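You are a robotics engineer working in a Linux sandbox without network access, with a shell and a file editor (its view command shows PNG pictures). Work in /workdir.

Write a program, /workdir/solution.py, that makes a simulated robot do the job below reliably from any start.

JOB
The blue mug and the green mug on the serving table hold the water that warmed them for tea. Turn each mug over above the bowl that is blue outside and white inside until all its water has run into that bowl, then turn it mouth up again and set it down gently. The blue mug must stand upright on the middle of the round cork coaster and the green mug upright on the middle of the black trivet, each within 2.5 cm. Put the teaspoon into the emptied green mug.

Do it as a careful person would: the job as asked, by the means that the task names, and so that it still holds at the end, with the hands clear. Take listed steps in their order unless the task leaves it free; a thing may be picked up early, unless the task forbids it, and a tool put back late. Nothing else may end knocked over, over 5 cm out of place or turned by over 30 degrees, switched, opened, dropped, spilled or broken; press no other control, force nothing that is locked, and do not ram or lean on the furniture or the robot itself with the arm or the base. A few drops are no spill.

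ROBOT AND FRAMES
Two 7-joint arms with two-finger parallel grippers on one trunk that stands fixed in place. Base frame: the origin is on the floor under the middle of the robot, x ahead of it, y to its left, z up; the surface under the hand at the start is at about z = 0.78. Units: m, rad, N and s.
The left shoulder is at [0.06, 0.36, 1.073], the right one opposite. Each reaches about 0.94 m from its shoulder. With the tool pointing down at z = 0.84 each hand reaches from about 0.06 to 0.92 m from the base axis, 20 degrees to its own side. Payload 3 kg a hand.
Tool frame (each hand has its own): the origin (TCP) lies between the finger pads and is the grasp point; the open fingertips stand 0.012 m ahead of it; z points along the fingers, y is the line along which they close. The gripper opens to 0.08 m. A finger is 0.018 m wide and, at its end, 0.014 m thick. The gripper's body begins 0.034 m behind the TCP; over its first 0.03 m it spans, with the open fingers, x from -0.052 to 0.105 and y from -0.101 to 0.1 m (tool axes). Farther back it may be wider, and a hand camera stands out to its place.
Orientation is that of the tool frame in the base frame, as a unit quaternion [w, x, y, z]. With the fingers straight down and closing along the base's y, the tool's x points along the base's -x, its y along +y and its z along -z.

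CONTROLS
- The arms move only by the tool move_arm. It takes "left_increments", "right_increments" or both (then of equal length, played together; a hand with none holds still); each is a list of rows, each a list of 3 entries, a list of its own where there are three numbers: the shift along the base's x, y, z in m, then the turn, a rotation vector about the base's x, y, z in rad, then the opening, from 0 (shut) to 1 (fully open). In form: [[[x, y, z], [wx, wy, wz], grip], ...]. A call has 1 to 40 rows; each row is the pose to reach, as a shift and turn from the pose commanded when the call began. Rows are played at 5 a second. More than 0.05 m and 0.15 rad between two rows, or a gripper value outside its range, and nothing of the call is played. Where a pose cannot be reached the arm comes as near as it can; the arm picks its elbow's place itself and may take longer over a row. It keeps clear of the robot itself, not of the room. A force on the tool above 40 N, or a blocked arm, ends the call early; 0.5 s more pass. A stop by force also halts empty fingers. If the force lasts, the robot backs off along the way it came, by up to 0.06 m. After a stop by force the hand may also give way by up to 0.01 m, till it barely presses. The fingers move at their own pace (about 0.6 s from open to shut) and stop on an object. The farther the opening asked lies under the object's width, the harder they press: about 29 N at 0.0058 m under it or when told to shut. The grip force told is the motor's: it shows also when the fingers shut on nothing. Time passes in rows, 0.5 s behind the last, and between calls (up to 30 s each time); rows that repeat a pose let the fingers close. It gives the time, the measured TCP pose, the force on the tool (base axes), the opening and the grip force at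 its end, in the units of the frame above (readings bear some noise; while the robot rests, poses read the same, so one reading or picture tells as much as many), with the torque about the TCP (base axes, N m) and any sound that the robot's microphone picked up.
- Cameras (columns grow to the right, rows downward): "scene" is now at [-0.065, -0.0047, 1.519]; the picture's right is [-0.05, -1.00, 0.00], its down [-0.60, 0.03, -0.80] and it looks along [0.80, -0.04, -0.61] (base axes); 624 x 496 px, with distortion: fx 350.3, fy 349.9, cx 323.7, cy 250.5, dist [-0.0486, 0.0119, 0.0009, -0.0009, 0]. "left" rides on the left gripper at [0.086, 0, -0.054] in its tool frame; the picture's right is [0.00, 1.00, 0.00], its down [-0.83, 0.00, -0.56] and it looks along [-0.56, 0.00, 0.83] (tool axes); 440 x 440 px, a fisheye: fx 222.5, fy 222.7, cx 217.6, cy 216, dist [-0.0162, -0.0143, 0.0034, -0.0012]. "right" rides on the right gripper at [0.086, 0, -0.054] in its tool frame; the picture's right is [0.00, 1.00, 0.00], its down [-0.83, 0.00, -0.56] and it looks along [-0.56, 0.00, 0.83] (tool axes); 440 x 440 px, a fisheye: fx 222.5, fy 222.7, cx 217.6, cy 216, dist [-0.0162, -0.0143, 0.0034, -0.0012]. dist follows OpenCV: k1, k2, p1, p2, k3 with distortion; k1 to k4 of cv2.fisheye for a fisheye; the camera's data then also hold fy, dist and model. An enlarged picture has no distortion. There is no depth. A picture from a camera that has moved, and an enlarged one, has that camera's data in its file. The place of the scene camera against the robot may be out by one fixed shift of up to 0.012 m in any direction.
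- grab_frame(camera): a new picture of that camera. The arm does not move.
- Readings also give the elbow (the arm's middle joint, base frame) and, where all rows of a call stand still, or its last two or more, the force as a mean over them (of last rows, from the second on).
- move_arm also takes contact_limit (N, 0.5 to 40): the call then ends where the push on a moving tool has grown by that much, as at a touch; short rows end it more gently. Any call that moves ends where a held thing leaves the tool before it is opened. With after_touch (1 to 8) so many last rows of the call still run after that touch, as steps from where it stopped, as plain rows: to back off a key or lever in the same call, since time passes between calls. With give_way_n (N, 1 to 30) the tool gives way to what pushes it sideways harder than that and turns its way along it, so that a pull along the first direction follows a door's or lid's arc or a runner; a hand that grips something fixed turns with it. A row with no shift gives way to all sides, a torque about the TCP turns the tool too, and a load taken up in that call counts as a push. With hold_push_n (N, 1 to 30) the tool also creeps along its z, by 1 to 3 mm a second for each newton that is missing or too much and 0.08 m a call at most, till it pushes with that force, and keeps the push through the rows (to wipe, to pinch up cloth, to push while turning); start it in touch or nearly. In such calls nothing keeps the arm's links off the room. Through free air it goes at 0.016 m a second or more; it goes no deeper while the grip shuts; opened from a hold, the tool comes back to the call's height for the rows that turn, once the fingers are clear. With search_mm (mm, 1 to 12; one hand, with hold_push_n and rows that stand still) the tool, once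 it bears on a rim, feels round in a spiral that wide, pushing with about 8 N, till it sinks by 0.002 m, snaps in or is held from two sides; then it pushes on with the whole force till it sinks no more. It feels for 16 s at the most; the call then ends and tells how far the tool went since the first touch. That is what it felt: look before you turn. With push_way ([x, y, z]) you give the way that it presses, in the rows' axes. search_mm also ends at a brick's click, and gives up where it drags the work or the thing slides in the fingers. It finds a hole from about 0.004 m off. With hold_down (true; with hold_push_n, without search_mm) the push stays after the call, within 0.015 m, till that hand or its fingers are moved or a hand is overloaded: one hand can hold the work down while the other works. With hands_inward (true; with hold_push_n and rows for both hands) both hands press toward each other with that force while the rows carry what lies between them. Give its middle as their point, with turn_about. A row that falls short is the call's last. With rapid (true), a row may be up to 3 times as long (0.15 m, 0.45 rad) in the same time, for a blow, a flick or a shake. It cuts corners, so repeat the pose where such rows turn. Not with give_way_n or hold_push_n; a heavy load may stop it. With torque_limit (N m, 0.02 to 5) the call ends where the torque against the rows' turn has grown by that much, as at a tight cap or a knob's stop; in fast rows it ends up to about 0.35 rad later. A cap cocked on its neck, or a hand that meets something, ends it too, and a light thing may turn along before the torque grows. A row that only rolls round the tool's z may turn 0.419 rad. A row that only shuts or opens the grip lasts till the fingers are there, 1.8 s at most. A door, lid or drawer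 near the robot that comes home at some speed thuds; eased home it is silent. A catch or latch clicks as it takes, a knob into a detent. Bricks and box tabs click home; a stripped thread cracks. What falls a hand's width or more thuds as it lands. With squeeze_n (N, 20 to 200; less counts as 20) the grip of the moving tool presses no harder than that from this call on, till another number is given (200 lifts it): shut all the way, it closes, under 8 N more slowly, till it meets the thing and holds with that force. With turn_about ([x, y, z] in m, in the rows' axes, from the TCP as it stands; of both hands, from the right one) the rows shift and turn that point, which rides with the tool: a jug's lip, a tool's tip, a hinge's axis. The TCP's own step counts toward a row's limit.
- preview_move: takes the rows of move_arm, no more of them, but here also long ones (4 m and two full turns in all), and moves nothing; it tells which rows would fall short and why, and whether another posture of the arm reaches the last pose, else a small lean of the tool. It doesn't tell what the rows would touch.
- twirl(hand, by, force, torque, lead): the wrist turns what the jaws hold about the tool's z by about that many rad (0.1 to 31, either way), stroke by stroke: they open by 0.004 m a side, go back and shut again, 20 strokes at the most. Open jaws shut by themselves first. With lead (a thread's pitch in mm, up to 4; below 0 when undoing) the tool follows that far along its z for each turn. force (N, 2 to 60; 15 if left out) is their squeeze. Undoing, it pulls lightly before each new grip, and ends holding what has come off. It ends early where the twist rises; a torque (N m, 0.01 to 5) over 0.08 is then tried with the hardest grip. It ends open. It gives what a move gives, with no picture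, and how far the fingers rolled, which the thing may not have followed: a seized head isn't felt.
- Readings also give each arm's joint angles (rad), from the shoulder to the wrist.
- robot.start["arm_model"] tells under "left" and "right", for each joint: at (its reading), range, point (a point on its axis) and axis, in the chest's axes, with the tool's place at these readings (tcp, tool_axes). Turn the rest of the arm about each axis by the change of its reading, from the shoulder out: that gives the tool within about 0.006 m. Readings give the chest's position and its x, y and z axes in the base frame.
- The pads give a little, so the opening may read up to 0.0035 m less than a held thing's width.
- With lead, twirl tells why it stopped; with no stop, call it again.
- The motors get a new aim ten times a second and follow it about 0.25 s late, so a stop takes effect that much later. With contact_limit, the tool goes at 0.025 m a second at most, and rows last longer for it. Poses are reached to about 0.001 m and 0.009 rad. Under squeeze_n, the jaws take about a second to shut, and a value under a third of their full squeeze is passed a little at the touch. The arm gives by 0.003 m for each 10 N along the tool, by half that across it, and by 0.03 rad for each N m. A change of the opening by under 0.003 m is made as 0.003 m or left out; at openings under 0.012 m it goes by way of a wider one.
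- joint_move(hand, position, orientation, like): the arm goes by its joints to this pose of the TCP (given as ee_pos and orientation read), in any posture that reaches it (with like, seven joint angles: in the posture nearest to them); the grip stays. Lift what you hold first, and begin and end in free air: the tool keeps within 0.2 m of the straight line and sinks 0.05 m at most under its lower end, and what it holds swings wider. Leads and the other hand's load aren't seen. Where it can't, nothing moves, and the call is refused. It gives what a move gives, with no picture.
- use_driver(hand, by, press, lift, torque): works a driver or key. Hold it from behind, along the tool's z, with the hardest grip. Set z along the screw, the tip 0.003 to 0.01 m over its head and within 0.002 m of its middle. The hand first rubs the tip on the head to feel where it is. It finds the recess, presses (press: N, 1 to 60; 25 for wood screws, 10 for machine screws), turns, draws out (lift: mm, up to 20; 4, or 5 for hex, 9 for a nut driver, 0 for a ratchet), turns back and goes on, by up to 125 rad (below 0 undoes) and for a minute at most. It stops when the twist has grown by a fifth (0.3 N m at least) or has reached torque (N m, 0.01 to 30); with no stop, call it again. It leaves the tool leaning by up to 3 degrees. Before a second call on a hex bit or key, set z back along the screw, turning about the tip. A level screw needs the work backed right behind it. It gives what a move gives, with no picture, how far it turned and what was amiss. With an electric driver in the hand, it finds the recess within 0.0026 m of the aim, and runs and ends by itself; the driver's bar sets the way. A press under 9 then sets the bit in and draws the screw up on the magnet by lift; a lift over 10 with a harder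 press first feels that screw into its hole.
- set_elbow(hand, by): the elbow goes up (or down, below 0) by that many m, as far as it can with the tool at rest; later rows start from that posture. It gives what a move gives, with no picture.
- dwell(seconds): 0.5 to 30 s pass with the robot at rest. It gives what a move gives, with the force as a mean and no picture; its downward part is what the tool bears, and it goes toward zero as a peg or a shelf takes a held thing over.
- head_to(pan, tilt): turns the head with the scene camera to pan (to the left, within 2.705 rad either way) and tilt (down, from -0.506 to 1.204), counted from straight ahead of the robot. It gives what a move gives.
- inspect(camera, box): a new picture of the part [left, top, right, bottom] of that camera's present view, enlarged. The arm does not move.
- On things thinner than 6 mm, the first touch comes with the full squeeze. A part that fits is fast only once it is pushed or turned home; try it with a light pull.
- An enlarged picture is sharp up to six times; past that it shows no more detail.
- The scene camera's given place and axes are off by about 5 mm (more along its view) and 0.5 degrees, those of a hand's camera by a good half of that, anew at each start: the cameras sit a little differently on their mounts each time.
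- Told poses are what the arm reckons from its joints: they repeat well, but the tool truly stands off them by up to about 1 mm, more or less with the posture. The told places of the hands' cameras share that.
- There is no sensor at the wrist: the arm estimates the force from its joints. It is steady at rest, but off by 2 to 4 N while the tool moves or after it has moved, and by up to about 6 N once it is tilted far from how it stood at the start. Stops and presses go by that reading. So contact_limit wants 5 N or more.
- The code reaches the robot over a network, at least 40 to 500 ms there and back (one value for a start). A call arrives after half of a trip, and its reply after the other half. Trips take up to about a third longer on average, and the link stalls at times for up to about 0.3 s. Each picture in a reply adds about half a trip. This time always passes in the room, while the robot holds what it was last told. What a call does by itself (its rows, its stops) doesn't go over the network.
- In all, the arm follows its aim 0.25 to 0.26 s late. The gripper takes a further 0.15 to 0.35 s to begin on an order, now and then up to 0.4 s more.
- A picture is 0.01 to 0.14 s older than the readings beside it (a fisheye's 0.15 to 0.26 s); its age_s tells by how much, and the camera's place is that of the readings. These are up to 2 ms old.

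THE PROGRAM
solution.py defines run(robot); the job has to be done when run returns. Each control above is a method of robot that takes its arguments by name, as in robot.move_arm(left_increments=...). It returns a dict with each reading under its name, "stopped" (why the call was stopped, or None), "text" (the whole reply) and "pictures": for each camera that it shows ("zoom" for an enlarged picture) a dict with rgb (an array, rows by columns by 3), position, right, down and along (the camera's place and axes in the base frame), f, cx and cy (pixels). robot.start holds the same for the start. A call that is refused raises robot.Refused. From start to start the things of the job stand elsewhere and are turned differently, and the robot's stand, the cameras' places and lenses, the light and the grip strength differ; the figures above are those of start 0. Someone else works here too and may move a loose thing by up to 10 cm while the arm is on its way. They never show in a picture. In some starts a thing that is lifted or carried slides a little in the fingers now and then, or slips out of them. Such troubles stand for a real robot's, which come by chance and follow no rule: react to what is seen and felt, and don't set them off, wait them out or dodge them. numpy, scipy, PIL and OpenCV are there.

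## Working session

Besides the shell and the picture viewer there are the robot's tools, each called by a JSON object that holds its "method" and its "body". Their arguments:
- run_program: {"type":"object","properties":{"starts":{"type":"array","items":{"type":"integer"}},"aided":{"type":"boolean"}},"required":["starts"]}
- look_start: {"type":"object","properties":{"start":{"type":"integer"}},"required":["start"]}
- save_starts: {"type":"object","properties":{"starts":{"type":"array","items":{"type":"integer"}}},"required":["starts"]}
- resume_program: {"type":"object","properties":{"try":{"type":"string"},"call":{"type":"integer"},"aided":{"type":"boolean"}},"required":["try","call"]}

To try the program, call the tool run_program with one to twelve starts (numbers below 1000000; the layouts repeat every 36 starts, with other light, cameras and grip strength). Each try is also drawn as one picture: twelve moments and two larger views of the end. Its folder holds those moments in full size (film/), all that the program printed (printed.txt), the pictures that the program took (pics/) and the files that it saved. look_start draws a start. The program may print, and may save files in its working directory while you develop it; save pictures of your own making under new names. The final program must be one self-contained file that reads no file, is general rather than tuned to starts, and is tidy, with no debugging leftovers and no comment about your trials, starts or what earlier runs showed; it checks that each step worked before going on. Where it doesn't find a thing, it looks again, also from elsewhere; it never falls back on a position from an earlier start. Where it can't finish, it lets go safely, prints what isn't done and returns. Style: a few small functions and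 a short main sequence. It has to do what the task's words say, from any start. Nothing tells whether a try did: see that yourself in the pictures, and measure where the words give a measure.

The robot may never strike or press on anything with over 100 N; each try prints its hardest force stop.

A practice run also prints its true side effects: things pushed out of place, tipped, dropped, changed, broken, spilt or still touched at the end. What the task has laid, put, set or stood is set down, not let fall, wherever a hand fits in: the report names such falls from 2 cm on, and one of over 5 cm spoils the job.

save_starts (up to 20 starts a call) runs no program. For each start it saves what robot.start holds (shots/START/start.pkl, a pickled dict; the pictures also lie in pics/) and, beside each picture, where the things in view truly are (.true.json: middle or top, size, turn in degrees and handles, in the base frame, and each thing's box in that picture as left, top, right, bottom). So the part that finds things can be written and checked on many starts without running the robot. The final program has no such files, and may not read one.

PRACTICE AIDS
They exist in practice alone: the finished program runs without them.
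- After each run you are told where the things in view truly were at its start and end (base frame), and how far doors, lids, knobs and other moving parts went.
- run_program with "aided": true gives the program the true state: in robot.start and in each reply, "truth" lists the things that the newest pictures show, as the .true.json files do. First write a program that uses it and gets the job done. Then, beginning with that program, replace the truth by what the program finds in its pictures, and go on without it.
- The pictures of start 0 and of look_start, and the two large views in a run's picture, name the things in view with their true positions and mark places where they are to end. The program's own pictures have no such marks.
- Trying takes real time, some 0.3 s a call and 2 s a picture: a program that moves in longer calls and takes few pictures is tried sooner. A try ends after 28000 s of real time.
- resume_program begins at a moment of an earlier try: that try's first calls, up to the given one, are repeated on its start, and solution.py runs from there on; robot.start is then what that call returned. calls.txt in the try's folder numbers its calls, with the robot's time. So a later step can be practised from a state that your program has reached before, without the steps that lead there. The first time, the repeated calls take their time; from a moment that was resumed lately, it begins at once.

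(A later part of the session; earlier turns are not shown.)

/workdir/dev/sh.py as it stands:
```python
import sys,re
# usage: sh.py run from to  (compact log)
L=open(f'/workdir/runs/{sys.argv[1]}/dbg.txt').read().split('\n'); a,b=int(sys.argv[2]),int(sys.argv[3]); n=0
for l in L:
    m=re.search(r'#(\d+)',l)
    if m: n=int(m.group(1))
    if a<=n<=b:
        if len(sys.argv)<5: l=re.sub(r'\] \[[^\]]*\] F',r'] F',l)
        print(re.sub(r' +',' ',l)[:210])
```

```bash
cd /workdir/dev; cat p4_job.py
```

```text
# ---------------------------------------------------------------- the table

Load = namedtuple("Load", "name pose taken")  # a held thing, with its pose in the tool frame now and at first


class Table:
    """Where the things stand as last seen, and what has been done with them."""

    def __init__(self, robot):
        self.robot, self.arms = robot, (Arm(robot, "left"), Arm(robot, "right"))
        self.poses, self.unseen = {}, [*THINGS]
        self.emptied, self.spoon_in_mug = set(), False

    def crockery(self, without=None):
        """What the hands must miss, as upright cylinders (x, y, radius, top); the table comes first."""
        rows = [(0, 0, 9, TABLE)]
        for name, pose in self.poses.items():
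            if name in ROUND and name != without:
                rows.append((*pose[:2, 3], ROUND[name].radius + 0.002, pose[2, 3] + ROUND[name].height))
                if name in MATS:
                    rows.append((*carry(pose, HANDLE)[0, :2], 0.015, pose[2, 3] + 0.085))
        return np.array(rows)

    def level(self, pose):
        """The height of what a mug there stands on."""
        mats = [mat for mat in MATS.values() if mat in self.poses and apart(pose, self.poses[mat]) < ROUND[mat].radius]
        return TABLE + max((ROUND[mat].height for mat in mats), default=0)

    def match(self, view, name, middle, reach):
        """The score and the pose of the best match for a thing."""
        if name == "teaspoon":
            return find_spoon(view, middle, reach)
        level = self.poses[name][2, 3] if name in self.poses else TABLE
        score, pose = find_round(view, ROUND[name], middle, reach, level)
        if name in MATS and abs(self.level(pose) - level) > 0.001:
            return find_round(view, ROUND[name], place(pose)[:2], 0.04, self.level(pose))
        return score, pose

    def find(self, views, name, middle, reach, strictness=1):
        """Note a thing's pose if these views show it within reach."""
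        score, pose = max((self.match(view, name, middle, reach) for view in views), key=lambda match: match[0])
        found = score > strictness * (0.45 if name in ROUND else 0.66)
        if found:
            keeps_heading = name in MATS and name in self.poses
            self.poses[name] = upright(place(pose), heading(self.poses[name])) if keeps_heading else pose
        return found

    def zoom(self, points, reach):
        """The head camera's enlarged views around these points, reaching that many pixels sideways."""
        self.robot.head_to(pan=0, tilt=0.72)
        whole = View(self.robot.grab_frame(camera="scene")["pictures"]["scene"])
        boxes = whole.pixels(points)[:, None] + np.outer((-1, 1), (reach, 0.8 * reach))
        return [View(self.robot.inspect(camera="scene", box=[int(edge) for edge in box.flat])["pictures"]["zoom"])
                for box in boxes]

    def overviews(self):
        """Views of the whole table: the head's, and after that each hand's from above."""
        yield self.zoom(vector(0.76, (0.33, -0.03, -0.4), TABLE + 0.03), 100)
        for arm in self.arms:
            arm.swing(aim((0.6, 0.22 * arm.outward, HIGH), 0, 0.7), PARKED)
            view = arm.view()
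            arm.park()
            yield [view]

    def survey(self):
        """Find all the things anew, with the arms out of the way."""
        self.unseen = [*THINGS]
        for arm in self.arms:
            arm.park()
        for views in self.overviews():
            for name in [*self.unseen]:
                if self.find(views, name, TABLE_MIDDLE, np.add(TABLE_REACH, (0.1 * (name in MATS), 0))):
                    self.unseen.remove(name)
            self.spoon_in_mug &= "teaspoon" in self.unseen
            covered = [mat for name, mat in MATS.items() if self.is_served(name)] + ["teaspoon"] * self.spoon_in_mug
            if set(self.unseen) <= set(covered):
                break

    def is_served(self, name):
        """Whether a mug is empty and on its mat. A mat may be hidden under it; then only a hand has measured that."""
        if name not in self.emptied or name in self.unseen:
            return False
        return apart(self.poses[name], self.poses[MATS[name]]) < (0.04 if MATS[name] in self.unseen else 0.02)

    def need(self, *names):
        for name in set(names).intersection(self.unseen):
            raise Stuck(f"the {name} is nowhere to be seen")

    def look(self, view, name, handle=False):
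        """Measure a thing in a hand camera's view; give how far off it was believed to be.

        Right at its last place a lower score will do, for it may be partly covered.
        """
        before = self.poses[name]
        if not any(self.find([view], name, place(before)[:2], *area) for area in ((0.14,), (0.03, 0.58))):
            raise Trouble(f"the {name} is not where it was")
        if handle and name in MATS:
            self.poses[name] = find_handle(view, ROUND[name], self.poses[name])
        return strides(before, self.poses[name], 1, 12)

    def send_arm(self, name, goal, options, ranges):
        """Start an arm on the best of these paths to a thing; the arm nearer the goal has the first try."""
        for arm in sorted(self.arms, key=lambda arm: norm(arm.model.shoulder - place(self.poses[goal]))):
            with suppress(OutOfReach):
                return arm, arm.enter(partial(options, arm), ranges, self.crockery(without=name))
        raise OutOfReach(f"neither arm can take the {name} where it has to go")


# ---------------------------------------------------------------- taking and laying down

def backed(tools, by):
    return tools @ frame((0, 0, -by))


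def sighting(arm, tools, target, inward):
    """The tool's poses, shifted level so that its camera sees the target beside what it holds."""
    eye, ray = carry(tools, [CAMERA])[..., 0, :], tools[..., :3, :3] @ (-inward, -0.5 * arm.outward, 0.7)
    shift = target - eye - ray * (target[2] - eye[..., 2:]) / np.minimum(ray[..., 2:], -0.5)
    return frame(shift * (1, 1, 0)) @ tools


def load_outline(arm):
    return carry(arm.pose @ arm.load.pose, MUG_OUTLINE if arm.load.name in MATS else SPOON_OUTLINE)


def look_past_load(arm):
    """The view of what lies around the held thing; it also shows how a mug sits in the fingers."""
    view, (name, _, taken) = arm.view(), arm.load
    if name in MATS:
        arm.load = Load(name, find_held_mug(view, ROUND[name], arm.pose, taken), taken)
    view.hide(load_outline(arm))
    return view


def pick_up(table, arm, name, grasp, widths, lift):
    """Close in on a thing, measuring it anew at each halt, take it and lift it."""
    for back, leeway in ((0.04, 0.05), (0, 0.015)):
        if table.look(arm.view(), name, handle=True) > leeway:
            raise Trouble(f"the {name} is not where the hand was going")
        tool = backed(table.poses[name] @ grasp, back)
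        arm.move([tool], 0.6 if back else 0.15, touch=None if back else 7)
    if norm(place(arm.pose) - place(tool)) > 0.003:
        raise Trouble(f"the fingers met something on their way to the {name}")
    arm.fingers(0)
    if not widths[0] < arm.read("opening") < widths[1]:
        raise Trouble(f"the fingers missed the {name}")
    arm.load = Load(name, inv(grasp), inv(grasp))
    arm.move([raised(tool, lift)], 0.4)


def let_go(arm):
    """Open the fingers a little, draw back, and only then open them wide."""
    arm.load = None
    arm.fingers(min(float(arm.read("opening") + 0.014) / 0.08, OPEN))
    arm.move([backed(arm.pose, 0.06)], 0.5, strict=False)
    arm.grip = OPEN


def level_dip(held):
    """The tool's dip at which a held thing is level."""
    return np.arctan2(-held[..., 2, 2], held[..., 0, 2])


def landing(goal, held):
    """The tool's pose that lays a held thing at its goal.

    A mug that has swung down in the fingers lands on the far edge of its foot, so that the hand clears the table.
    """
    lean = 0.65 * np.maximum(0.38 - level_dip(held), 0)
    return goal @ frame((MUG_RADIUS, 0, 0), vector(0, lean, 0)) @ frame((-MUG_RADIUS, 0, 0)) @ inv(held)


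def lay_down(table, arm, goal, strict=True):
    """Bring the held thing over its goal, lower it gently till it rests there, and let go."""
    table.poses[arm.load.name] = goal
    tool = landing(goal, arm.load.pose)
    start = raised(arm.pose, max(CLEAR - load_outline(arm)[:, 2].min(), 0) * (apart(arm.pose, tool) > 0.04))
    above = raised(tool, max(place(start)[2] - place(tool)[2], 0.03))
    arm.move([start, above, raised(tool, 0.03)], 0.7, strict=strict)
    with suppress(Trouble):
        look_past_load(arm)
    tool = landing(goal, arm.load.pose)
    arm.move([raised(tool, 0.012)], 0.3, strict=strict)
    gap = place(arm.pose)[2] - place(tool)[2]
    for _ in range(5):
        arm.move([raised(arm.pose, -gap - 0.015)], 0.07, touch=5, strict=False)
        gap, before = place(arm.pose)[2] - place(tool)[2], gap
        if gap < 0.004 or before - gap < 0.002:
            break
    let_go(arm)


def free_hands(table):
    """After a mishap: put back whatever is still held, and draw the hands away."""
    for arm in table.arms:
        with suppress(Trouble, table.robot.Refused):
            if arm.load:
                lay_down(table, arm, table.poses[arm.load.name], strict=False)
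                continue
        with suppress(Trouble, table.robot.Refused):
            if arm.grip < OPEN or place(arm.pose)[2] < CLEAR + 0.05:
                let_go(arm)


# ---------------------------------------------------------------- the mugs

# The ways of pouring: heading, its change, how late the tool levels out, its roll and which way,
# the mug's tilt in the end, and how far the lip stays short of the bowl's middle.
POURS = ((-1, 1), (-0.6, 0.6), (1, 3), (2.75, np.pi), (-0.3, 1), (2.3, 2.7), (0, 0.03))
TURNS = ((-1.2, 1.2),)


def handle_grasp(dip):
    """The tool's pose on the outer bar of the handle, in the mug's frame.

    It holds as low as the palm allows, so that the handle has the longest way to slide before it leaves the pads.
    """
    return aim(np.where(np.expand_dims(dip, -1) < LOW_HOLD_DIP, LOW_HOLD, HIGH_HOLD), 0, dip)


def check_hold(arm):
    """The view past a full mug, whose handle must still lie well between the fingers."""
    view = look_past_load(arm)
    if strides(inv(arm.load.pose), inv(arm.load.taken), 0.014, 0.4) > 1:
        raise Trouble(f"the {arm.load.name} has slid in the fingers")
    return view


def pour_paths(table, arm, held, *manner):
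    """Paths that roll a held mug over with its lowest lip above the bowl, and their costs."""
    start, swing, delay, roll, sense, turned, short = np.asarray(manner)[..., None]
    bowl = table.poses["bowl"]
    done, way = np.linspace(0, 1, 15), arm.bearing(bowl)
    level = level_dip(held)[..., None]
    dip = level + (np.pi - turned - 2 * level) * done ** delay
    tools = aim((0, 0, 0), way + start + swing * done, dip, np.copysign(roll, sense * arm.outward) * done)
    mugs = tools @ held[..., None, :, :]
    axis = mugs[..., :3, 2]
    down = axis * axis[..., 2:] - (0, 0, 1)
    down[..., 0, :] = down[..., 1, :] * (1, 1, 0)
    down /= norm(down, axis=-1, keepdims=True)
    heel = place(mugs) + MUG_RADIUS * down
    lip = heel + MUG_HEIGHT * axis
    hand = (carry(tools, HAND[:, :3])[..., 2] - HAND[:, 3]).min(-1) + 0.01
    rise = CLEAR - np.min([lip[..., 2], heel[..., 2], hand], 0)
    shift = place(bowl) - short[..., None] * vector(np.cos(way), np.sin(way), 0) - 0.01 * down[..., 5:6, :] - lip
    shift[..., 2] = rise
    fall = (lip[..., 2] + rise - CLEAR)[..., 6:10].max(-1)
    beyond = np.maximum((place(mugs) + shift)[..., 0].max(-1) + MUG_RADIUS - place(bowl)[0] - 0.08, 0)
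    return frame(shift) @ tools, 3 * (fall + beyond + short[..., 0]) - 0.15 * turned[..., 0]


def mat_spot(table, arm, name, turn):
    """The mug's pose on the middle of its mat, with the handle that far from pointing at the arm."""
    top = raised(table.poses[MATS[name]], ROUND[MATS[name]].height)
    return upright(place(top), arm.bearing(top) + turn)


def stand_paths(table, arm, name, held, turn):
    """Paths that sight a mug's mat and stand the mug on it, and their costs."""
    middle = place(mat_spot(table, arm, name, 0))
    tool = landing(mat_spot(table, arm, name, turn), held)
    above = raised(tool, CLEAR + 0.01 - middle[2])
    return join(sighting(arm, above, middle, 0.7), above, tool, backed(tool, 0.06)), 0.1 * np.abs(turn)


def take_mug(table, name):
    """Take a mug by its handle, with an arm and in a posture that also suit what comes next."""
    full, mug = name not in table.emptied, table.poses[name]

    def options(arm, dip, *manner):
        tool, held = mug @ handle_grasp(dip), inv(handle_grasp(dip))
        onward, cost = pour_paths(table, arm, held, *manner) if full else stand_paths(table, arm, name, held, *manner)
        survey = mug @ aim((-0.11, 0, 0.29), 0, 0.6) @ frame(-CAMERA)
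        path = join(survey, backed(tool, 0.05), tool, raised(tool, 0.11), onward[..., 0, :, :])
        return chain(path, onward), cost + 0.3 * np.abs(dip - 0.6) + 0.3 * (dip > LOW_HOLD_DIP)

    arm, (dip, *manner) = table.send_arm(name, MATS[name], options, ((0.45, 1.2), *(POURS if full else TURNS)))
    pick_up(table, arm, name, handle_grasp(dip), (0.008, 0.02), 0.11)
    return arm, manner


def pour(table, arm, manner):
    """Turn the held mug over above the bowl, and back. It is sighted past the half-tilted mug."""
    name = arm.load.name

    def options(*manner):
        return pour_paths(table, arm, arm.load.pose, *manner)

    check_hold(arm)
    arm.move(options(*manner)[0][:1], 0.7)
    manner = arm.choose(options, POURS, table.crockery(without=name))
    for _ in range(5):
        path = options(*manner)[0]
        arm.move(path[:3], 0.6)
        planned = arm.pose @ arm.load.pose
        off = table.look(check_hold(arm), "bowl") + strides(planned, arm.pose @ arm.load.pose, 1, 12)
        if off < 0.02:
            break
        arm.move(path[1::-1], 0.6)
        manner = arm.choose(options, POURS, table.crockery(without=name))
    else:
        raise Trouble("the bowl does not stay in place")
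    path = options(*manner)[0]
    try:
        arm.move(path[2:], 0.5)
        arm.reading = arm.robot.dwell(seconds=2)
        turned = arm.pose
    finally:
        arm.move(path[strides(arm.pose, path, 1, 1).argmin()::-1], strict=False)
    look_past_load(arm)
    if tilt(turned @ arm.load.pose) < 2:
        raise Trouble(f"the {name} was not turned over far enough")
    table.emptied.add(name)


def set_down(table, arm):
    """Stand the held mug on the middle of its mat."""
    name = arm.load.name

    def options(turn):
        return stand_paths(table, arm, name, arm.load.pose, turn)

    for _ in range(3):
        turn, = arm.proceed(options, TURNS, table.crockery(without=name))
        if table.look(look_past_load(arm), MATS[name]) < 0.04:
            return lay_down(table, arm, mat_spot(table, arm, name, turn))
    raise Trouble(f"the {MATS[name]} does not stay in place")


def serve(table, name):
    table.need(name, MATS[name], "bowl")
    arm, manner = take_mug(table, name)
    if name in table.emptied:
        look_past_load(arm)
    else:
        pour(table, arm, manner)
    set_down(table, arm)


# ---------------------------------------------------------------- the teaspoon

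# The ways of taking it: where along it, the tool's dip toward the scoop, its side, and its skew.
END_GRASPS = ((-0.035, -0.031), (0.8, 1.7), (-1, 1), (-0.35, 0.35))
ANY_GRASPS = ((-0.035, 0.012), (0.8, 2.3), (-1, 1), (-0.6, 0.6))
INSERTIONS = ((-4, 4), (-0.1, 0.35))  # the way the spoon's hollow faces, and its lean


def spoon_grasp(along, dip, side, skew=0):
    """The tool's pose on the spoon's handle, its fingertips just off the table, in the spoon's frame.

    A skew keeps the hand off a neighbour; the closing fingers turn the spoon into line.
    """
    height = 0.001 + 0.012 * np.sin(dip) + 0.009 * np.abs(np.cos(dip))
    return aim(vector(along, 0, height), skew, dip, np.pi * (side > 0))


def insert_paths(table, arm, held, way, lean):
    """Paths that sight the green mug and lower a held spoon to its floor, scoop first, and their costs.

    The tip is aimed past the middle, so that it still goes in if the spoon has sagged in the fingers.
    """
    mug = place(table.poses["green mug"])
    tip = upright(mug, way) @ frame((0.016, 0, MUG_FLOOR + 0.005), vector(0, np.pi / 2 - lean, 0))
    tool = tip @ frame(-SPOON_TIP) @ inv(held)
    flat = upright(mug + (0, 0, 0.2), way) @ inv(held)
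    path = join(sighting(arm, flat, mug + (0, 0, MUG_HEIGHT), 0.35), raised(tool, 0.12), tool, backed(tool, 0.06))
    return path, 0.2 * np.abs(lean - 0.25)


def take_spoon(table, goal, grasps, onward, ranges):
    """Take the spoon by its handle, with an arm and in a posture that also suit the onward paths."""

    def options(arm, along, dip, side, skew, *manner):
        tool = table.poses["teaspoon"] @ spoon_grasp(along, dip, side, skew)
        paths, cost = onward(arm, inv(spoon_grasp(along, dip, side)), *manner)
        beyond = np.maximum(carry(tool, HAND[:10, :3])[..., 0].max(-1) - 0.82, 0)
        path = join(backed(tool, 0.13), tool, raised(tool, 0.15))
        return chain(path, paths), cost + 0.15 * np.abs(dip - 1.3) + 0.8 * np.abs(skew) + 4 * beyond

    arm, values = table.send_arm("teaspoon", goal, options, grasps + ranges)
    pick_up(table, arm, "teaspoon", spoon_grasp(*values[:4]), (0.002, 0.016), 0.15)
    arm.load = arm.load._replace(pose=inv(spoon_grasp(*values[:3])))
    return arm, values[4:]


def lay_spoon_ready(table):
    """Lay the spoon on a free spot from which the arm on the green mug's side can take it there."""
    mug = table.poses["green mug"]
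    side = np.sign(place(mug)[1])

    def spot(x, y, way):
        return upright(vector(place(table.poses["trivet"])[0] + x, side * y, TABLE), -side * way)

    def options(arm, held, x, y, way):
        tool = spot(x, y, way) @ inv(held)
        gap = clearance(carry(spot(x, y, way), SPOON_OUTLINE), 0, table.crockery()[1:])
        return join(raised(tool, 0.15), tool, backed(tool, 0.06)), 30 * np.maximum(0.04 - gap, 0) - y + 0.1 * np.abs(way - 0.9)

    arm, manner = take_spoon(table, "teaspoon", ANY_GRASPS, options, ((-0.02, 0.05), (-0.1, 0.1), (0.3, 1.7)))
    lay_down(table, arm, spot(*manner))


def insert_spoon(table, arm):
    """Lower the held spoon into the green mug, and let go once it stands there."""

    def options(*manner):
        return insert_paths(table, arm, arm.load.pose, *manner)

    for _ in range(3):
        manner = arm.proceed(options, INSERTIONS, table.crockery())
        if table.look(look_past_load(arm), "green mug") < 0.04:
            break
    else:
        raise Trouble("the green mug does not stay in place")
    _, above, tool, _ = options(*manner)[0]
    arm.move([above])
    arm.move([tool], 0.2, touch=5)
    if place(arm.pose)[2] > place(tool)[2] + 0.025:
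        arm.move([above], 0.5)
        raise Trouble("the teaspoon met something on its way into the mug")
    let_go(arm)


def put_spoon(table):
    """Put the spoon into the green mug, and see that its handle has appeared above the rim."""
    table.need("teaspoon", "green mug")
    if "green mug" not in table.emptied:
        raise Stuck("the green mug is not empty yet")
    mouth = carry(table.poses["green mug"], [(0, 0, MUG_HEIGHT + 0.01)])
    before, = table.zoom(mouth, 60)
    try:
        arm, _ = take_spoon(table, "green mug", END_GRASPS, partial(insert_paths, table), INSERTIONS)
    except OutOfReach:
        return lay_spoon_ready(table)
    insert_spoon(table, arm)
    arm.park()
    after, = table.zoom(mouth, 60)
    if share_changed(before, after, mouth + spread(3000, (-0.055, 0.055), (-0.055, 0.055), (0, 0))) < 0.003:
        raise Trouble("the teaspoon does not show in the mug")
    table.spoon_in_mug = True


# ---------------------------------------------------------------- the job

def open_steps(table):
    """What is still to be done, in order."""
    steps = {f"empty the {name} and stand it on the {mat}": partial(serve, name=name)
             for name, mat in MATS.items() if not table.is_served(name)}
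    if not table.spoon_in_mug:
        steps["put the teaspoon into the green mug"] = put_spoon
    return steps


def attempt(table, task, step):
    """Try a step, and give how many of its tries that uses up: one that cannot be begun is soon given up."""
    try:
        step(table)
    except (Trouble, table.robot.Refused) as trouble:
        print(f"Trying to {task}: {trouble}.")
        free_hands(table)
        return 3 if isinstance(trouble, Stuck) else 1
    return 1


def run(robot):
    table, tries = Table(robot), Counter()
    while True:
        attempt(table, "find the things", Table.survey)
        steps = open_steps(table)
        task = next((task for task in steps if tries[task] < TRIES), None)
        if task is None:
            break
        tries[task] += attempt(table, task, steps[task])
    print("Not done: " + "; ".join(steps) + "." if steps else "Done.")
```

```bash
cd /workdir/dev; cat simall.sh; cat o1 o2 | tail -80; ps aux | grep sim.py | head; cat dbg.py; ls ../runs | tail -20
```

```text
export OMP_NUM_THREADS=1 OPENBLAS_NUM_THREADS=1; cd /workdir/dev; (python3 sim.py $(seq 0 17) > o1 2>&1 &  python3 sim.py $(seq 18 35) > o2 2>&1; wait); cat o1 o2
0 L 0.31 a38 0.35 0.35 R 0.28 a36 0.31 0.35 R 0.33 d71 k-0.00 l0.25 0.34 <Done.> min 0.23 rows 509 35s
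1 L 0.34 a41 0.34 0.35 R 0.28 a36 0.29 0.35 R 0.27 d80 k-0.00 l0.25 0.29 <Done.> min 0.24 rows 524 102s
2 L 0.19 a33 0.23 0.31 R 0.31 a43 0.35 0.35 R 0.32 d71 k0.00 l0.27 0.33 <Done.> min 0.25 rows 518 57s
3 L 0.30 a38 0.37 0.35 R 0.25 a42 0.28 0.30 R 0.35 d70 k-0.00 l0.35 0.35 <Done.> min 0.24 rows 535 47s
4 L 0.26 a34 0.24 0.26 R 0.27 a35 0.34 0.35 R 0.27 d66 k-0.00 l0.35 0.29 <Done.> min 0.26 rows 509 100s
5 L 0.24 a41 0.35 0.35 R 0.24 a33 0.22 0.27 R 0.23 d50 k0.26 l0.20 0.40 <Done.> min 0.21 rows 528 54s
6 L 0.21 a39 0.34 0.35 R 0.24 a33 0.27 0.31 R 0.26 d91f k0.01 l-0.08 0.28 <Done.> min 0.20 rows 533 60s
7 L 0.23 a37 0.25 0.13 R 0.35 a42 0.35 0.35 R 0.35 d74f k0.00 l-0.06 0.35 <Done.> min 0.18 rows 518 104s
8 L 0.28 a38 0.35 0.35 R 0.23 a32 0.23 0.26 R 0.34 d72f k0.00 l-0.02 0.35 <Done.> min 0.24 rows 515 101s
9 L 0.28 a39 0.36 0.35 R 0.23 a34 0.24 0.30 R 0.29 d76f k-0.03 l0.05 0.31 <Done.> min 0.24 rows 531 96s
10 L 0.28 a43 0.35 0.35 R 0.20 a37 0.24 0.24 R 0.35 d71 k-0.00 l0.32 0.35 <Done.> min 0.24 rows 518 52s
11 L 0.23 a69 0.38 0.35 R 0.23 a37 0.24 0.23 R 0.24 d51 k0.03 l0.21 0.39 <Done.> min 0.22 rows 528 40s
12 L 0.32 a41 0.36 0.35 R 0.23 a35 0.26 0.35 R 0.27 d75f k-0.02 l0.08 0.33 <Done.> min 0.27 rows 534 40s
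13 L 0.29 a37 0.31 0.35 R 0.20 a32 0.24 0.31 R 0.34 d60 k-0.00 l0.34 0.35 <Done.> min 0.27 rows 510 35s
18 L 0.16 a53 0.35 0.35 R 0.27 a35 0.30 0.31 R 0.19 d88 k-0.00 l0.25 0.21 <Done.> min 0.31 rows 506 60s
19 L 0.35 a42 0.35 0.35 R 0.18 a33 0.19 0.35 R 0.19 d89 k0.00 l0.35 0.19 <Done.> min 0.17 rows 516 112s
20 L 0.32 a42 0.33 0.35 R 0.28 a36 0.27 0.28 R 0.21 d85 k-0.01 l0.26 0.23 <Done.> min 0.27 rows 520 44s
21 L 0.30 a38 0.34 0.35 R 0.21 a34 0.23 0.36 R x L x L 0.23 lay[ 0.01  2.   -1.    0.07 -0.02  0.09  1.21] R 0.33 d81f k-0.00 l-0.10 0.32 <Done.> min 0.22 rows 618 125s
22 L 0.27 a35 0.28 0.30 R 0.33 a40 0.34 0.35 R 0.29 d72f k0.00 l0.04 0.30 <Done.> min 0.28 rows 531 56s
23 L 0.32 a39 0.34 0.34 R 0.22 a35 0.25 0.30 R 0.25 d84 k0.01 l0.32 0.25 <Done.> min 0.22 rows 520 58s
24 L 0.25 a40 0.36 0.35 R 0.20 a34 0.24 0.27 R x L x R 0.23 lay[ 0.01  2.17  0.31 -0.01  0.04  0.1   1.67] R 0.28 d79 k-0.00 l0.32 0.29 <Done.> min 0.24 rows 625 141s
25 L 0.30 a39 0.35 0.35 R 0.19 a29 0.22 0.36 R 0.11 d97 k-0.22 l0.14 0.13 <Done.> min 0.19 rows 513 128s
26 L 0.20 a35 0.25 0.30 R 0.18 a28 0.17 0.21 R 0.32 d62 k0.01 l0.33 0.33 <Done.> min 0.17 rows 505 61s
27 L 0.31 a38 0.35 0.35 R 0.23 a38 0.24 0.20 R 0.22 d86 k-0.01 l0.23 0.23 <Done.> min 0.22 rows 531 55s
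28 L 0.33 a40 0.32 0.35 R 0.27 a35 0.31 0.33 R 0.32 d77f k0.01 l-0.04 0.36 <Done.> min 0.30 rows 525 40s
29 L 0.22 a41 0.36 0.35 R 0.09 a31 0.13 0.13 R 0.22 d72f k-0.00 l0.18 0.28 <Done.> min 0.13 rows 531 44s
agent     8871  0.0  0.0   4320  2676 ?        S    00:27   0:00 grep sim.py


# ---- dev only
import pickle as _pk, traceback as _tb, time as _time
np.set_printoptions(precision=3, suppress=True, linewidth=220)
_D = {"truth": [], "n": 0, "log": [], "f": open("dbg.txt", "w")}


def _p(*a):
    print(*a, file=_D["f"], flush=True)


class _Spy:
    def __init__(s, robot):
        s._r, s.start, s.Refused = robot, robot.start, robot.Refused

    def __getattr__(s, name):
        def call(**kw):
            _D["n"] += 1
            try:
                r = getattr(s._r, name)(**kw)
            except s.Refused as e:
                _p("   REFUSED", name, e)
                raise
            if r.get("truth"):
                _D["truth"] = r["truth"]
            side = kw.get("hand") or ("left" if "left_increments" in kw else "right" if "right_increments" in kw else None)
            if side:
                _p(f"   #{_D['n']} {r['clock']:.0f}s {name[:5]} {side[0]} {len(kw.get(side + '_increments', []))}", np.array(r[side + "_ee_pos"]),
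                   np.round(r[side + "_joint angles"], 2), "F", np.array(r[side + "_wrist_force"]), "op", r[side + "_opening"], r[side + "_gripper_force"],
                   "STOP " + str(r["stopped"]) if r["stopped"] else "", [l for l in r["text"].split("\n") if "sound" in l.lower() or "heard" in l.lower()] or "")
            for cam, pic in r.get("pictures", {}).items():
                _D["pic"] = (cam, {k: v for k, v in pic.items()})
            return r
        return call


def _tpose(t):
    y = np.radians(t.get("yaw", 0))
    c = np.array(t["centre"])
    if t["name"] == "mug":
        c = c - 0.018 * np.array([np.cos(y), np.sin(y), 0])
    return c


def _true(name, at):
    ts = [t for t in _D["truth"] if t["name"].split()[-1] == name.split()[-1] and "centre" in t]
    if not ts:
        return ""
    t = min(ts, key=lambda t: norm(_tpose(t)[:2] - at[:2]))
    return f"err {((at - _tpose(t)) * 1e3).round(1)} yaw {t.get('yaw')} tilt {t.get('tilt')} z {t.get('foot_top_z')}"


_find, _search, _run, _look, _past, _survey, _print = Table.match, search, run, Table.look, look_past_load, Table.survey, print


def _find2(self, view, name, middle, reach):
    score, pose = _find(self, view, name, middle, reach)
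    if np.ndim(reach) == 0 or score > 0.3:
        _p(f" #{_D['n']} find {name} {score:.2f}", place(pose), f"h {np.degrees(heading(pose)):.0f}", _true(name, place(pose)))
    return score, pose


def look_past_load(arm):
    before = arm.load
    try:
        return _past(arm)
    finally:
        name, new, _ = arm.load
        thing = arm.pose @ new
        mid = carry(thing, [(0, 0, 0.0475 if name in MATS else 0.007)])[0]
        _p(f" #{_D['n']} held {name}", "tcp", place(inv(new)) * 1e3, f"dip {np.degrees(np.arctan2(-new[2, 2], new[0, 2])):.1f} tilt {np.degrees(tilt(thing)):.0f} h {np.degrees(heading(thing)):.0f}", _true(name, mid))
        _D["log"].append((_D["n"], "held", name, arm.pose, before.pose, new, _D["truth"], _D["pic"]))


def search(rate, ranges):
    v = _search(rate, ranges)
    r, c = rate(v[:, None])
    _p(f" plan room {r[0]:.2f} cost {np.ravel(c)[0]:.2f}", v[7:] if len(v) > 8 else v)
    return v


def _look2(self, view, name, *a, **k):
    off = _look(self, view, name, *a, **k)
    _p(f"  look {name} off {off * 1e3:.1f} heading {np.degrees(heading(self.poses[name])):.1f}")
    return off


def _survey2(self):
    _survey(self)
    _p("SURVEY unseen", self.unseen, [f"{n} {apart(self.poses[n], self.poses[m]) * 1e3:.0f}" for n, m in MATS.items() if n in self.poses and m in self.poses])


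_share = share_changed


def share_changed(*a):
    _p(" changed", _share(*a))
    return _share(*a)


def print(*a, **k):
    if not k:
        _print("PRINT", *a, file=_D["f"])
    _print(*a, **k)


Table.match, Table.look, Table.survey = _find2, _look2, _survey2


def run(robot):
    try:
        _run(_Spy(robot))
    except Exception:
        _tb.print_exc()
    _pk.dump(_D["log"], open("log.pkl", "wb"))
027_start21
027_start5
027_start8
027_start9
028_start14
029_start0
029_start6
029_start9
030_start0
030_start7
031_start14
031_start17
032_start14
032_start17
033_start11
033_start14
033_start2
033_start21
033_start23
033_start8
```

```bash
cd /workdir/dev; python3 sh.py 033_start23 1 40; cat ../runs/033_start23/calls.txt | head -30; ls ../runs/033_start23
```

```text
 #1 4s joint l 0 [0.6 0.6 1.08] F [-1.7 -0.6 -0.3] op 0.08 0.1 
 #2 8s joint r 0 [ 0.6 -0.6 1.08] F [ 0.4 -0.2 -0.2] op 0.08 0.0 
 #7 find coaster 0.92 [0.649 0.285 0.78 ] h 0 err [-1.5 -2.9 -3. ] yaw -166.0 tilt 0 z [0.78, 0.786]
 #7 find coaster 0.37 [0.649 0.286 0.78 ] h 0 err [-1.2 -2.5 -3. ] yaw -166.0 tilt 0 z [0.78, 0.786]
 #7 find trivet 0.91 [ 0.688 -0.411 0.78 ] h 0 err [-4.3 -4.9 -9. ] yaw 158.0 tilt 0 z [0.78, 0.798]
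 #7 find bowl 0.61 [0.916 0.064 0.78 ] h 0 err [ 0.4 -2.6 -34. ] yaw -109.0 tilt 0 z [0.78, 0.848]
 #7 find bowl 0.84 [0.917 0.063 0.78 ] h 0 err [ 0.7 -3.7 -34. ] yaw -109.0 tilt 0 z [0.78, 0.848]
 #7 find blue mug 0.95 [0.897 0.394 0.78 ] h 0 err [ 3. -1.2 -47. ] yaw 180.0 tilt 0 z [0.78, 0.875]
 #7 find green mug 0.95 [ 0.764 -0.227 0.78 ] h 0 err [ -0.4 -5.8 -47. ] yaw 180.0 tilt 0 z [0.78, 0.875]
 #7 find green mug 0.96 [ 0.764 -0.227 0.78 ] h 0 err [ -0.4 -5.9 -47. ] yaw 180.0 tilt 0 z [0.78, 0.875]
 #7 find teaspoon 0.60 [0.586 0.092 0.78 ] h -96 err [-140. 217. -7.] yaw 173.0 tilt 0 z [0.78, 0.794]
 #7 find teaspoon 0.96 [ 0.72 -0.13 0.78] h 176 err [-6. -5. -7.] yaw 173.0 tilt 0 z [0.78, 0.794]
 #7 find teaspoon 0.97 [ 0.722 -0.13 0.78 ] h 176 err [-4. -5. -7.] yaw 173.0 tilt 0 z [0.78, 0.794]
SURVEY unseen [] ['blue mug 271', 'green mug 199']
 plan room 0.29 cost -0.18 [-0.698 0.637 0.414 0.123 1.925 2.753 0.778 2.689 0.008]
 #8 31s joint l 0 [0.7 0.394 1.08 ] F [-1.1 -0.6 -1.4] op 0.08 0.0 
 #9 33s move_ l 7 [0.782 0.394 0.969] F [-1.3 -1.5 -0.5] op 0.044 0.0 
 #10 find blue mug 0.90 [0.897 0.394 0.78 ] h 0 err [ 2.7 -0.7 -47. ] yaw 180.0 tilt 0 z [0.78, 0.875]
 look blue mug off 0.6 heading -0.0
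 #11 36s move_ l 10 [0.8 0.394 0.843] F [-1.8 -2.4 -0.3] op 0.044 0.1 
 #12 find blue mug 0.96 [0.896 0.393 0.78 ] h 0 err [ 2. -1.9 -47. ] yaw 180.0 tilt 0 z [0.78, 0.875]
 look blue mug off 1.4 heading -0.5
 #13 39s move_ l 11 [0.831 0.394 0.818] F [-2.2 -3.2 -0.1] op 0.044 0.0 
 #14 41s move_ l 4 [0.83 0.394 0.818] F [-1. -2.2 -0.7] op 0.0139 28.5 
 #15 44s move_ l 12 [0.83 0.393 0.928] F [-2.7 -1.9 -4.2] op 0.0139 28.6 
 #16 held blue mug tcp [-64.474 0.434 37.242] dip 35.6 tilt 1 h -0 err [ 0.4 -0.3 0.1] yaw 179.0 tilt 1 z [0.888, 0.986]
 #17 48s move_ l 16 [0.845 0.15 0.924] F [-1.2 -2.6 -0.2] op 0.0 20.4 STOP stopped in row 13 (left hand): the held thing left the tool; the commanded pose is now the measured one 
PRINT Trying to empty the blue mug and stand it on the coaster: the blue mug has slipped out of the fingers.
 #18 50s move_ l 4 [0.845 0.15 0.924] F [-1.7 -2.6 -0.6] op 0.014 0.2 
 #19 52s move_ l 7 [0.797 0.146 0.959] F [-0.8 -2.1 -0.8] op 0.014 0.0 
 #20 54s move_ l 8 [0.699 0.146 1.08 ] F [-2.4 -1.1 -0.4] op 0.044 0.1 
 #21 56s joint l 0 [0.599 0.6 1.08 ] F [-2.9 -1.3 -0.3] op 0.044 0.1 
 #26 find coaster 0.92 [0.648 0.285 0.78 ] h 0 err [-1.5 -2.9 -3. ] yaw -166.0 tilt 0 z [0.78, 0.786]
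 #26 find coaster 0.37 [0.649 0.286 0.78 ] h 0 err [-1.2 -2.5 -3. ] yaw -166.0 tilt 0 z [0.78, 0.786]
 #26 find trivet 0.91 [ 0.688 -0.411 0.78 ] h 0 err [-4.3 -4.8 -9. ] yaw 158.0 tilt 0 z [0.78, 0.798]
 #26 find bowl 0.61 [0.916 0.064 0.78 ] h 0 err [ 0.4 -2.7 -34. ] yaw -109.0 tilt 0 z [0.78, 0.848]
 #26 find bowl 0.84 [0.917 0.063 0.78 ] h 0 err [ 0.7 -3.7 -34. ] yaw -109.0 tilt 0 z [0.78, 0.848]
 #26 find green mug 0.95 [ 0.764 -0.227 0.78 ] h 0 err [ -0.4 -5.8 -47. ] yaw 180.0 tilt 0 z [0.78, 0.875]
 #26 find green mug 0.96 [ 0.764 -0.227 0.78 ] h 0 err [ -0.4 -5.8 -47. ] yaw 180.0 tilt 0 z [0.78, 0.875]
 #26 find teaspoon 0.59 [0.588 0.094 0.78 ] h -96 err [-138. 219. -7.] yaw 173.0 tilt 0 z [0.78, 0.794]
 #26 find teaspoon 0.97 [ 0.722 -0.13 0.78 ] h 176 err [-4. -5. -7.] yaw 173.0 tilt 0 z [0.78, 0.794]
 #26 find teaspoon 0.97 [ 0.722 -0.13 0.78 ] h 176 err [-4. -5. -7.] yaw 173.0 tilt 0 z [0.78, 0.794]
 #27 69s joint l 0 [0.6 0.221 1.08 ] F [-1.6 -0.4 -0.8] op 0.044 0.1 
 #29 72s joint l 0 [0.6 0.6 1.08] F [-2.3 -1.6 0.2] op 0.044 0.1 
 #30 74s joint r 0 [ 0.6 -0.22 1.08] F [-0.3 -1.4 0.5] op 0.08 0.1 
 #32 77s joint r 0 [ 0.6 -0.6 1.08] F [0.7 0. 0.5] op 0.08 0.0 
SURVEY unseen ['blue mug'] ['blue mug 270', 'green mug 199']
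PRINT Trying to empty the blue mug and stand it on the coaster: the blue mug is nowhere to be seen.
 #37 find coaster 0.91 [0.648 0.285 0.78 ] h 0 err [-1.5 -2.9 -3. ] yaw -166.0 tilt 0 z [0.78, 0.786]
 #37 find coaster 0.37 [0.649 0.286 0.78 ] h 0 err [-1.2 -2.5 -3. ] yaw -166.0 tilt 0 z [0.78, 0.786]
 #37 find coaster 0.30 [ 0.665 -0.445 0.78 ] h 0 err [ 15.3 -732.5 -3. ] yaw -166.0 tilt 0 z [0.78, 0.786]
 #37 find trivet 0.91 [ 0.688 -0.411 0.78 ] h 0 err [-4.3 -4.8 -9. ] yaw 158.0 tilt 0 z [0.78, 0.798]
 #37 find bowl 0.61 [0.916 0.064 0.78 ] h 0 err [ 0.4 -2.7 -34. ] yaw -109.0 tilt 0 z [0.78, 0.848]
 #37 find bowl 0.84 [0.917 0.063 0.78 ] h 0 err [ 0.8 -3.7 -34. ] yaw -109.0 tilt 0 z [0.78, 0.848]
 #37 find green mug 0.95 [ 0.764 -0.227 0.78 ] h 0 err [ -0.4 -5.8 -47. ] yaw 180.0 tilt 0 z [0.78, 0.875]
 #37 find green mug 0.96 [ 0.764 -0.227 0.78 ] h 0 err [ -0.4 -5.8 -47. ] yaw 180.0 tilt 0 z [0.78, 0.875]
 #37 find teaspoon 0.59 [0.586 0.092 0.78 ] h -96 err [-140. 217. -7.] yaw 173.0 tilt 0 z [0.78, 0.794]
 #37 find teaspoon 0.97 [ 0.722 -0.13 0.78 ] h 176 err [-4. -5. -7.] yaw 173.0 tilt 0 z [0.78, 0.794]
 #37 find teaspoon 0.97 [ 0.722 -0.13 0.78 ] h 176 err [-4. -5. -7.] yaw 173.0 tilt 0 z [0.78, 0.794]
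 #38 91s joint l 0 [0.6 0.22 1.08] F [-0.9 -2.3 0.1] op 0.044 0.0 
 #40 94s joint l 0 [0.6 0.6 1.08] F [-1.8 0. -0.9] op 0.044 0.0 
1 4.2 s joint_move
2 8.1 s joint_move
3 9.3 s head_to
4 9.4 s grab_frame
5 9.6 s inspect
6 9.8 s inspect
7 10.1 s inspect
8 31.4 s joint_move
9 33.4 s move_arm
10 33.5 s grab_frame
11 36.3 s move_arm
12 36.4 s grab_frame
13 39.3 s move_arm
14 41.4 s move_arm
15 44.4 s move_arm
16 44.5 s grab_frame
17 48.0 s move_arm
18 49.6 s move_arm
19 51.8 s move_arm
20 54.0 s move_arm
21 56.5 s joint_move
22 57.6 s head_to
23 57.8 s grab_frame
24 58.1 s inspect
25 58.3 s inspect
26 58.5 s inspect
27 69.0 s joint_move
28 69.1 s grab_frame
29 71.7 s joint_move
30 74.5 s joint_move
calls.txt
dbg.txt
film
film.png
log.pkl
pics
printed.txt
solution.py
```

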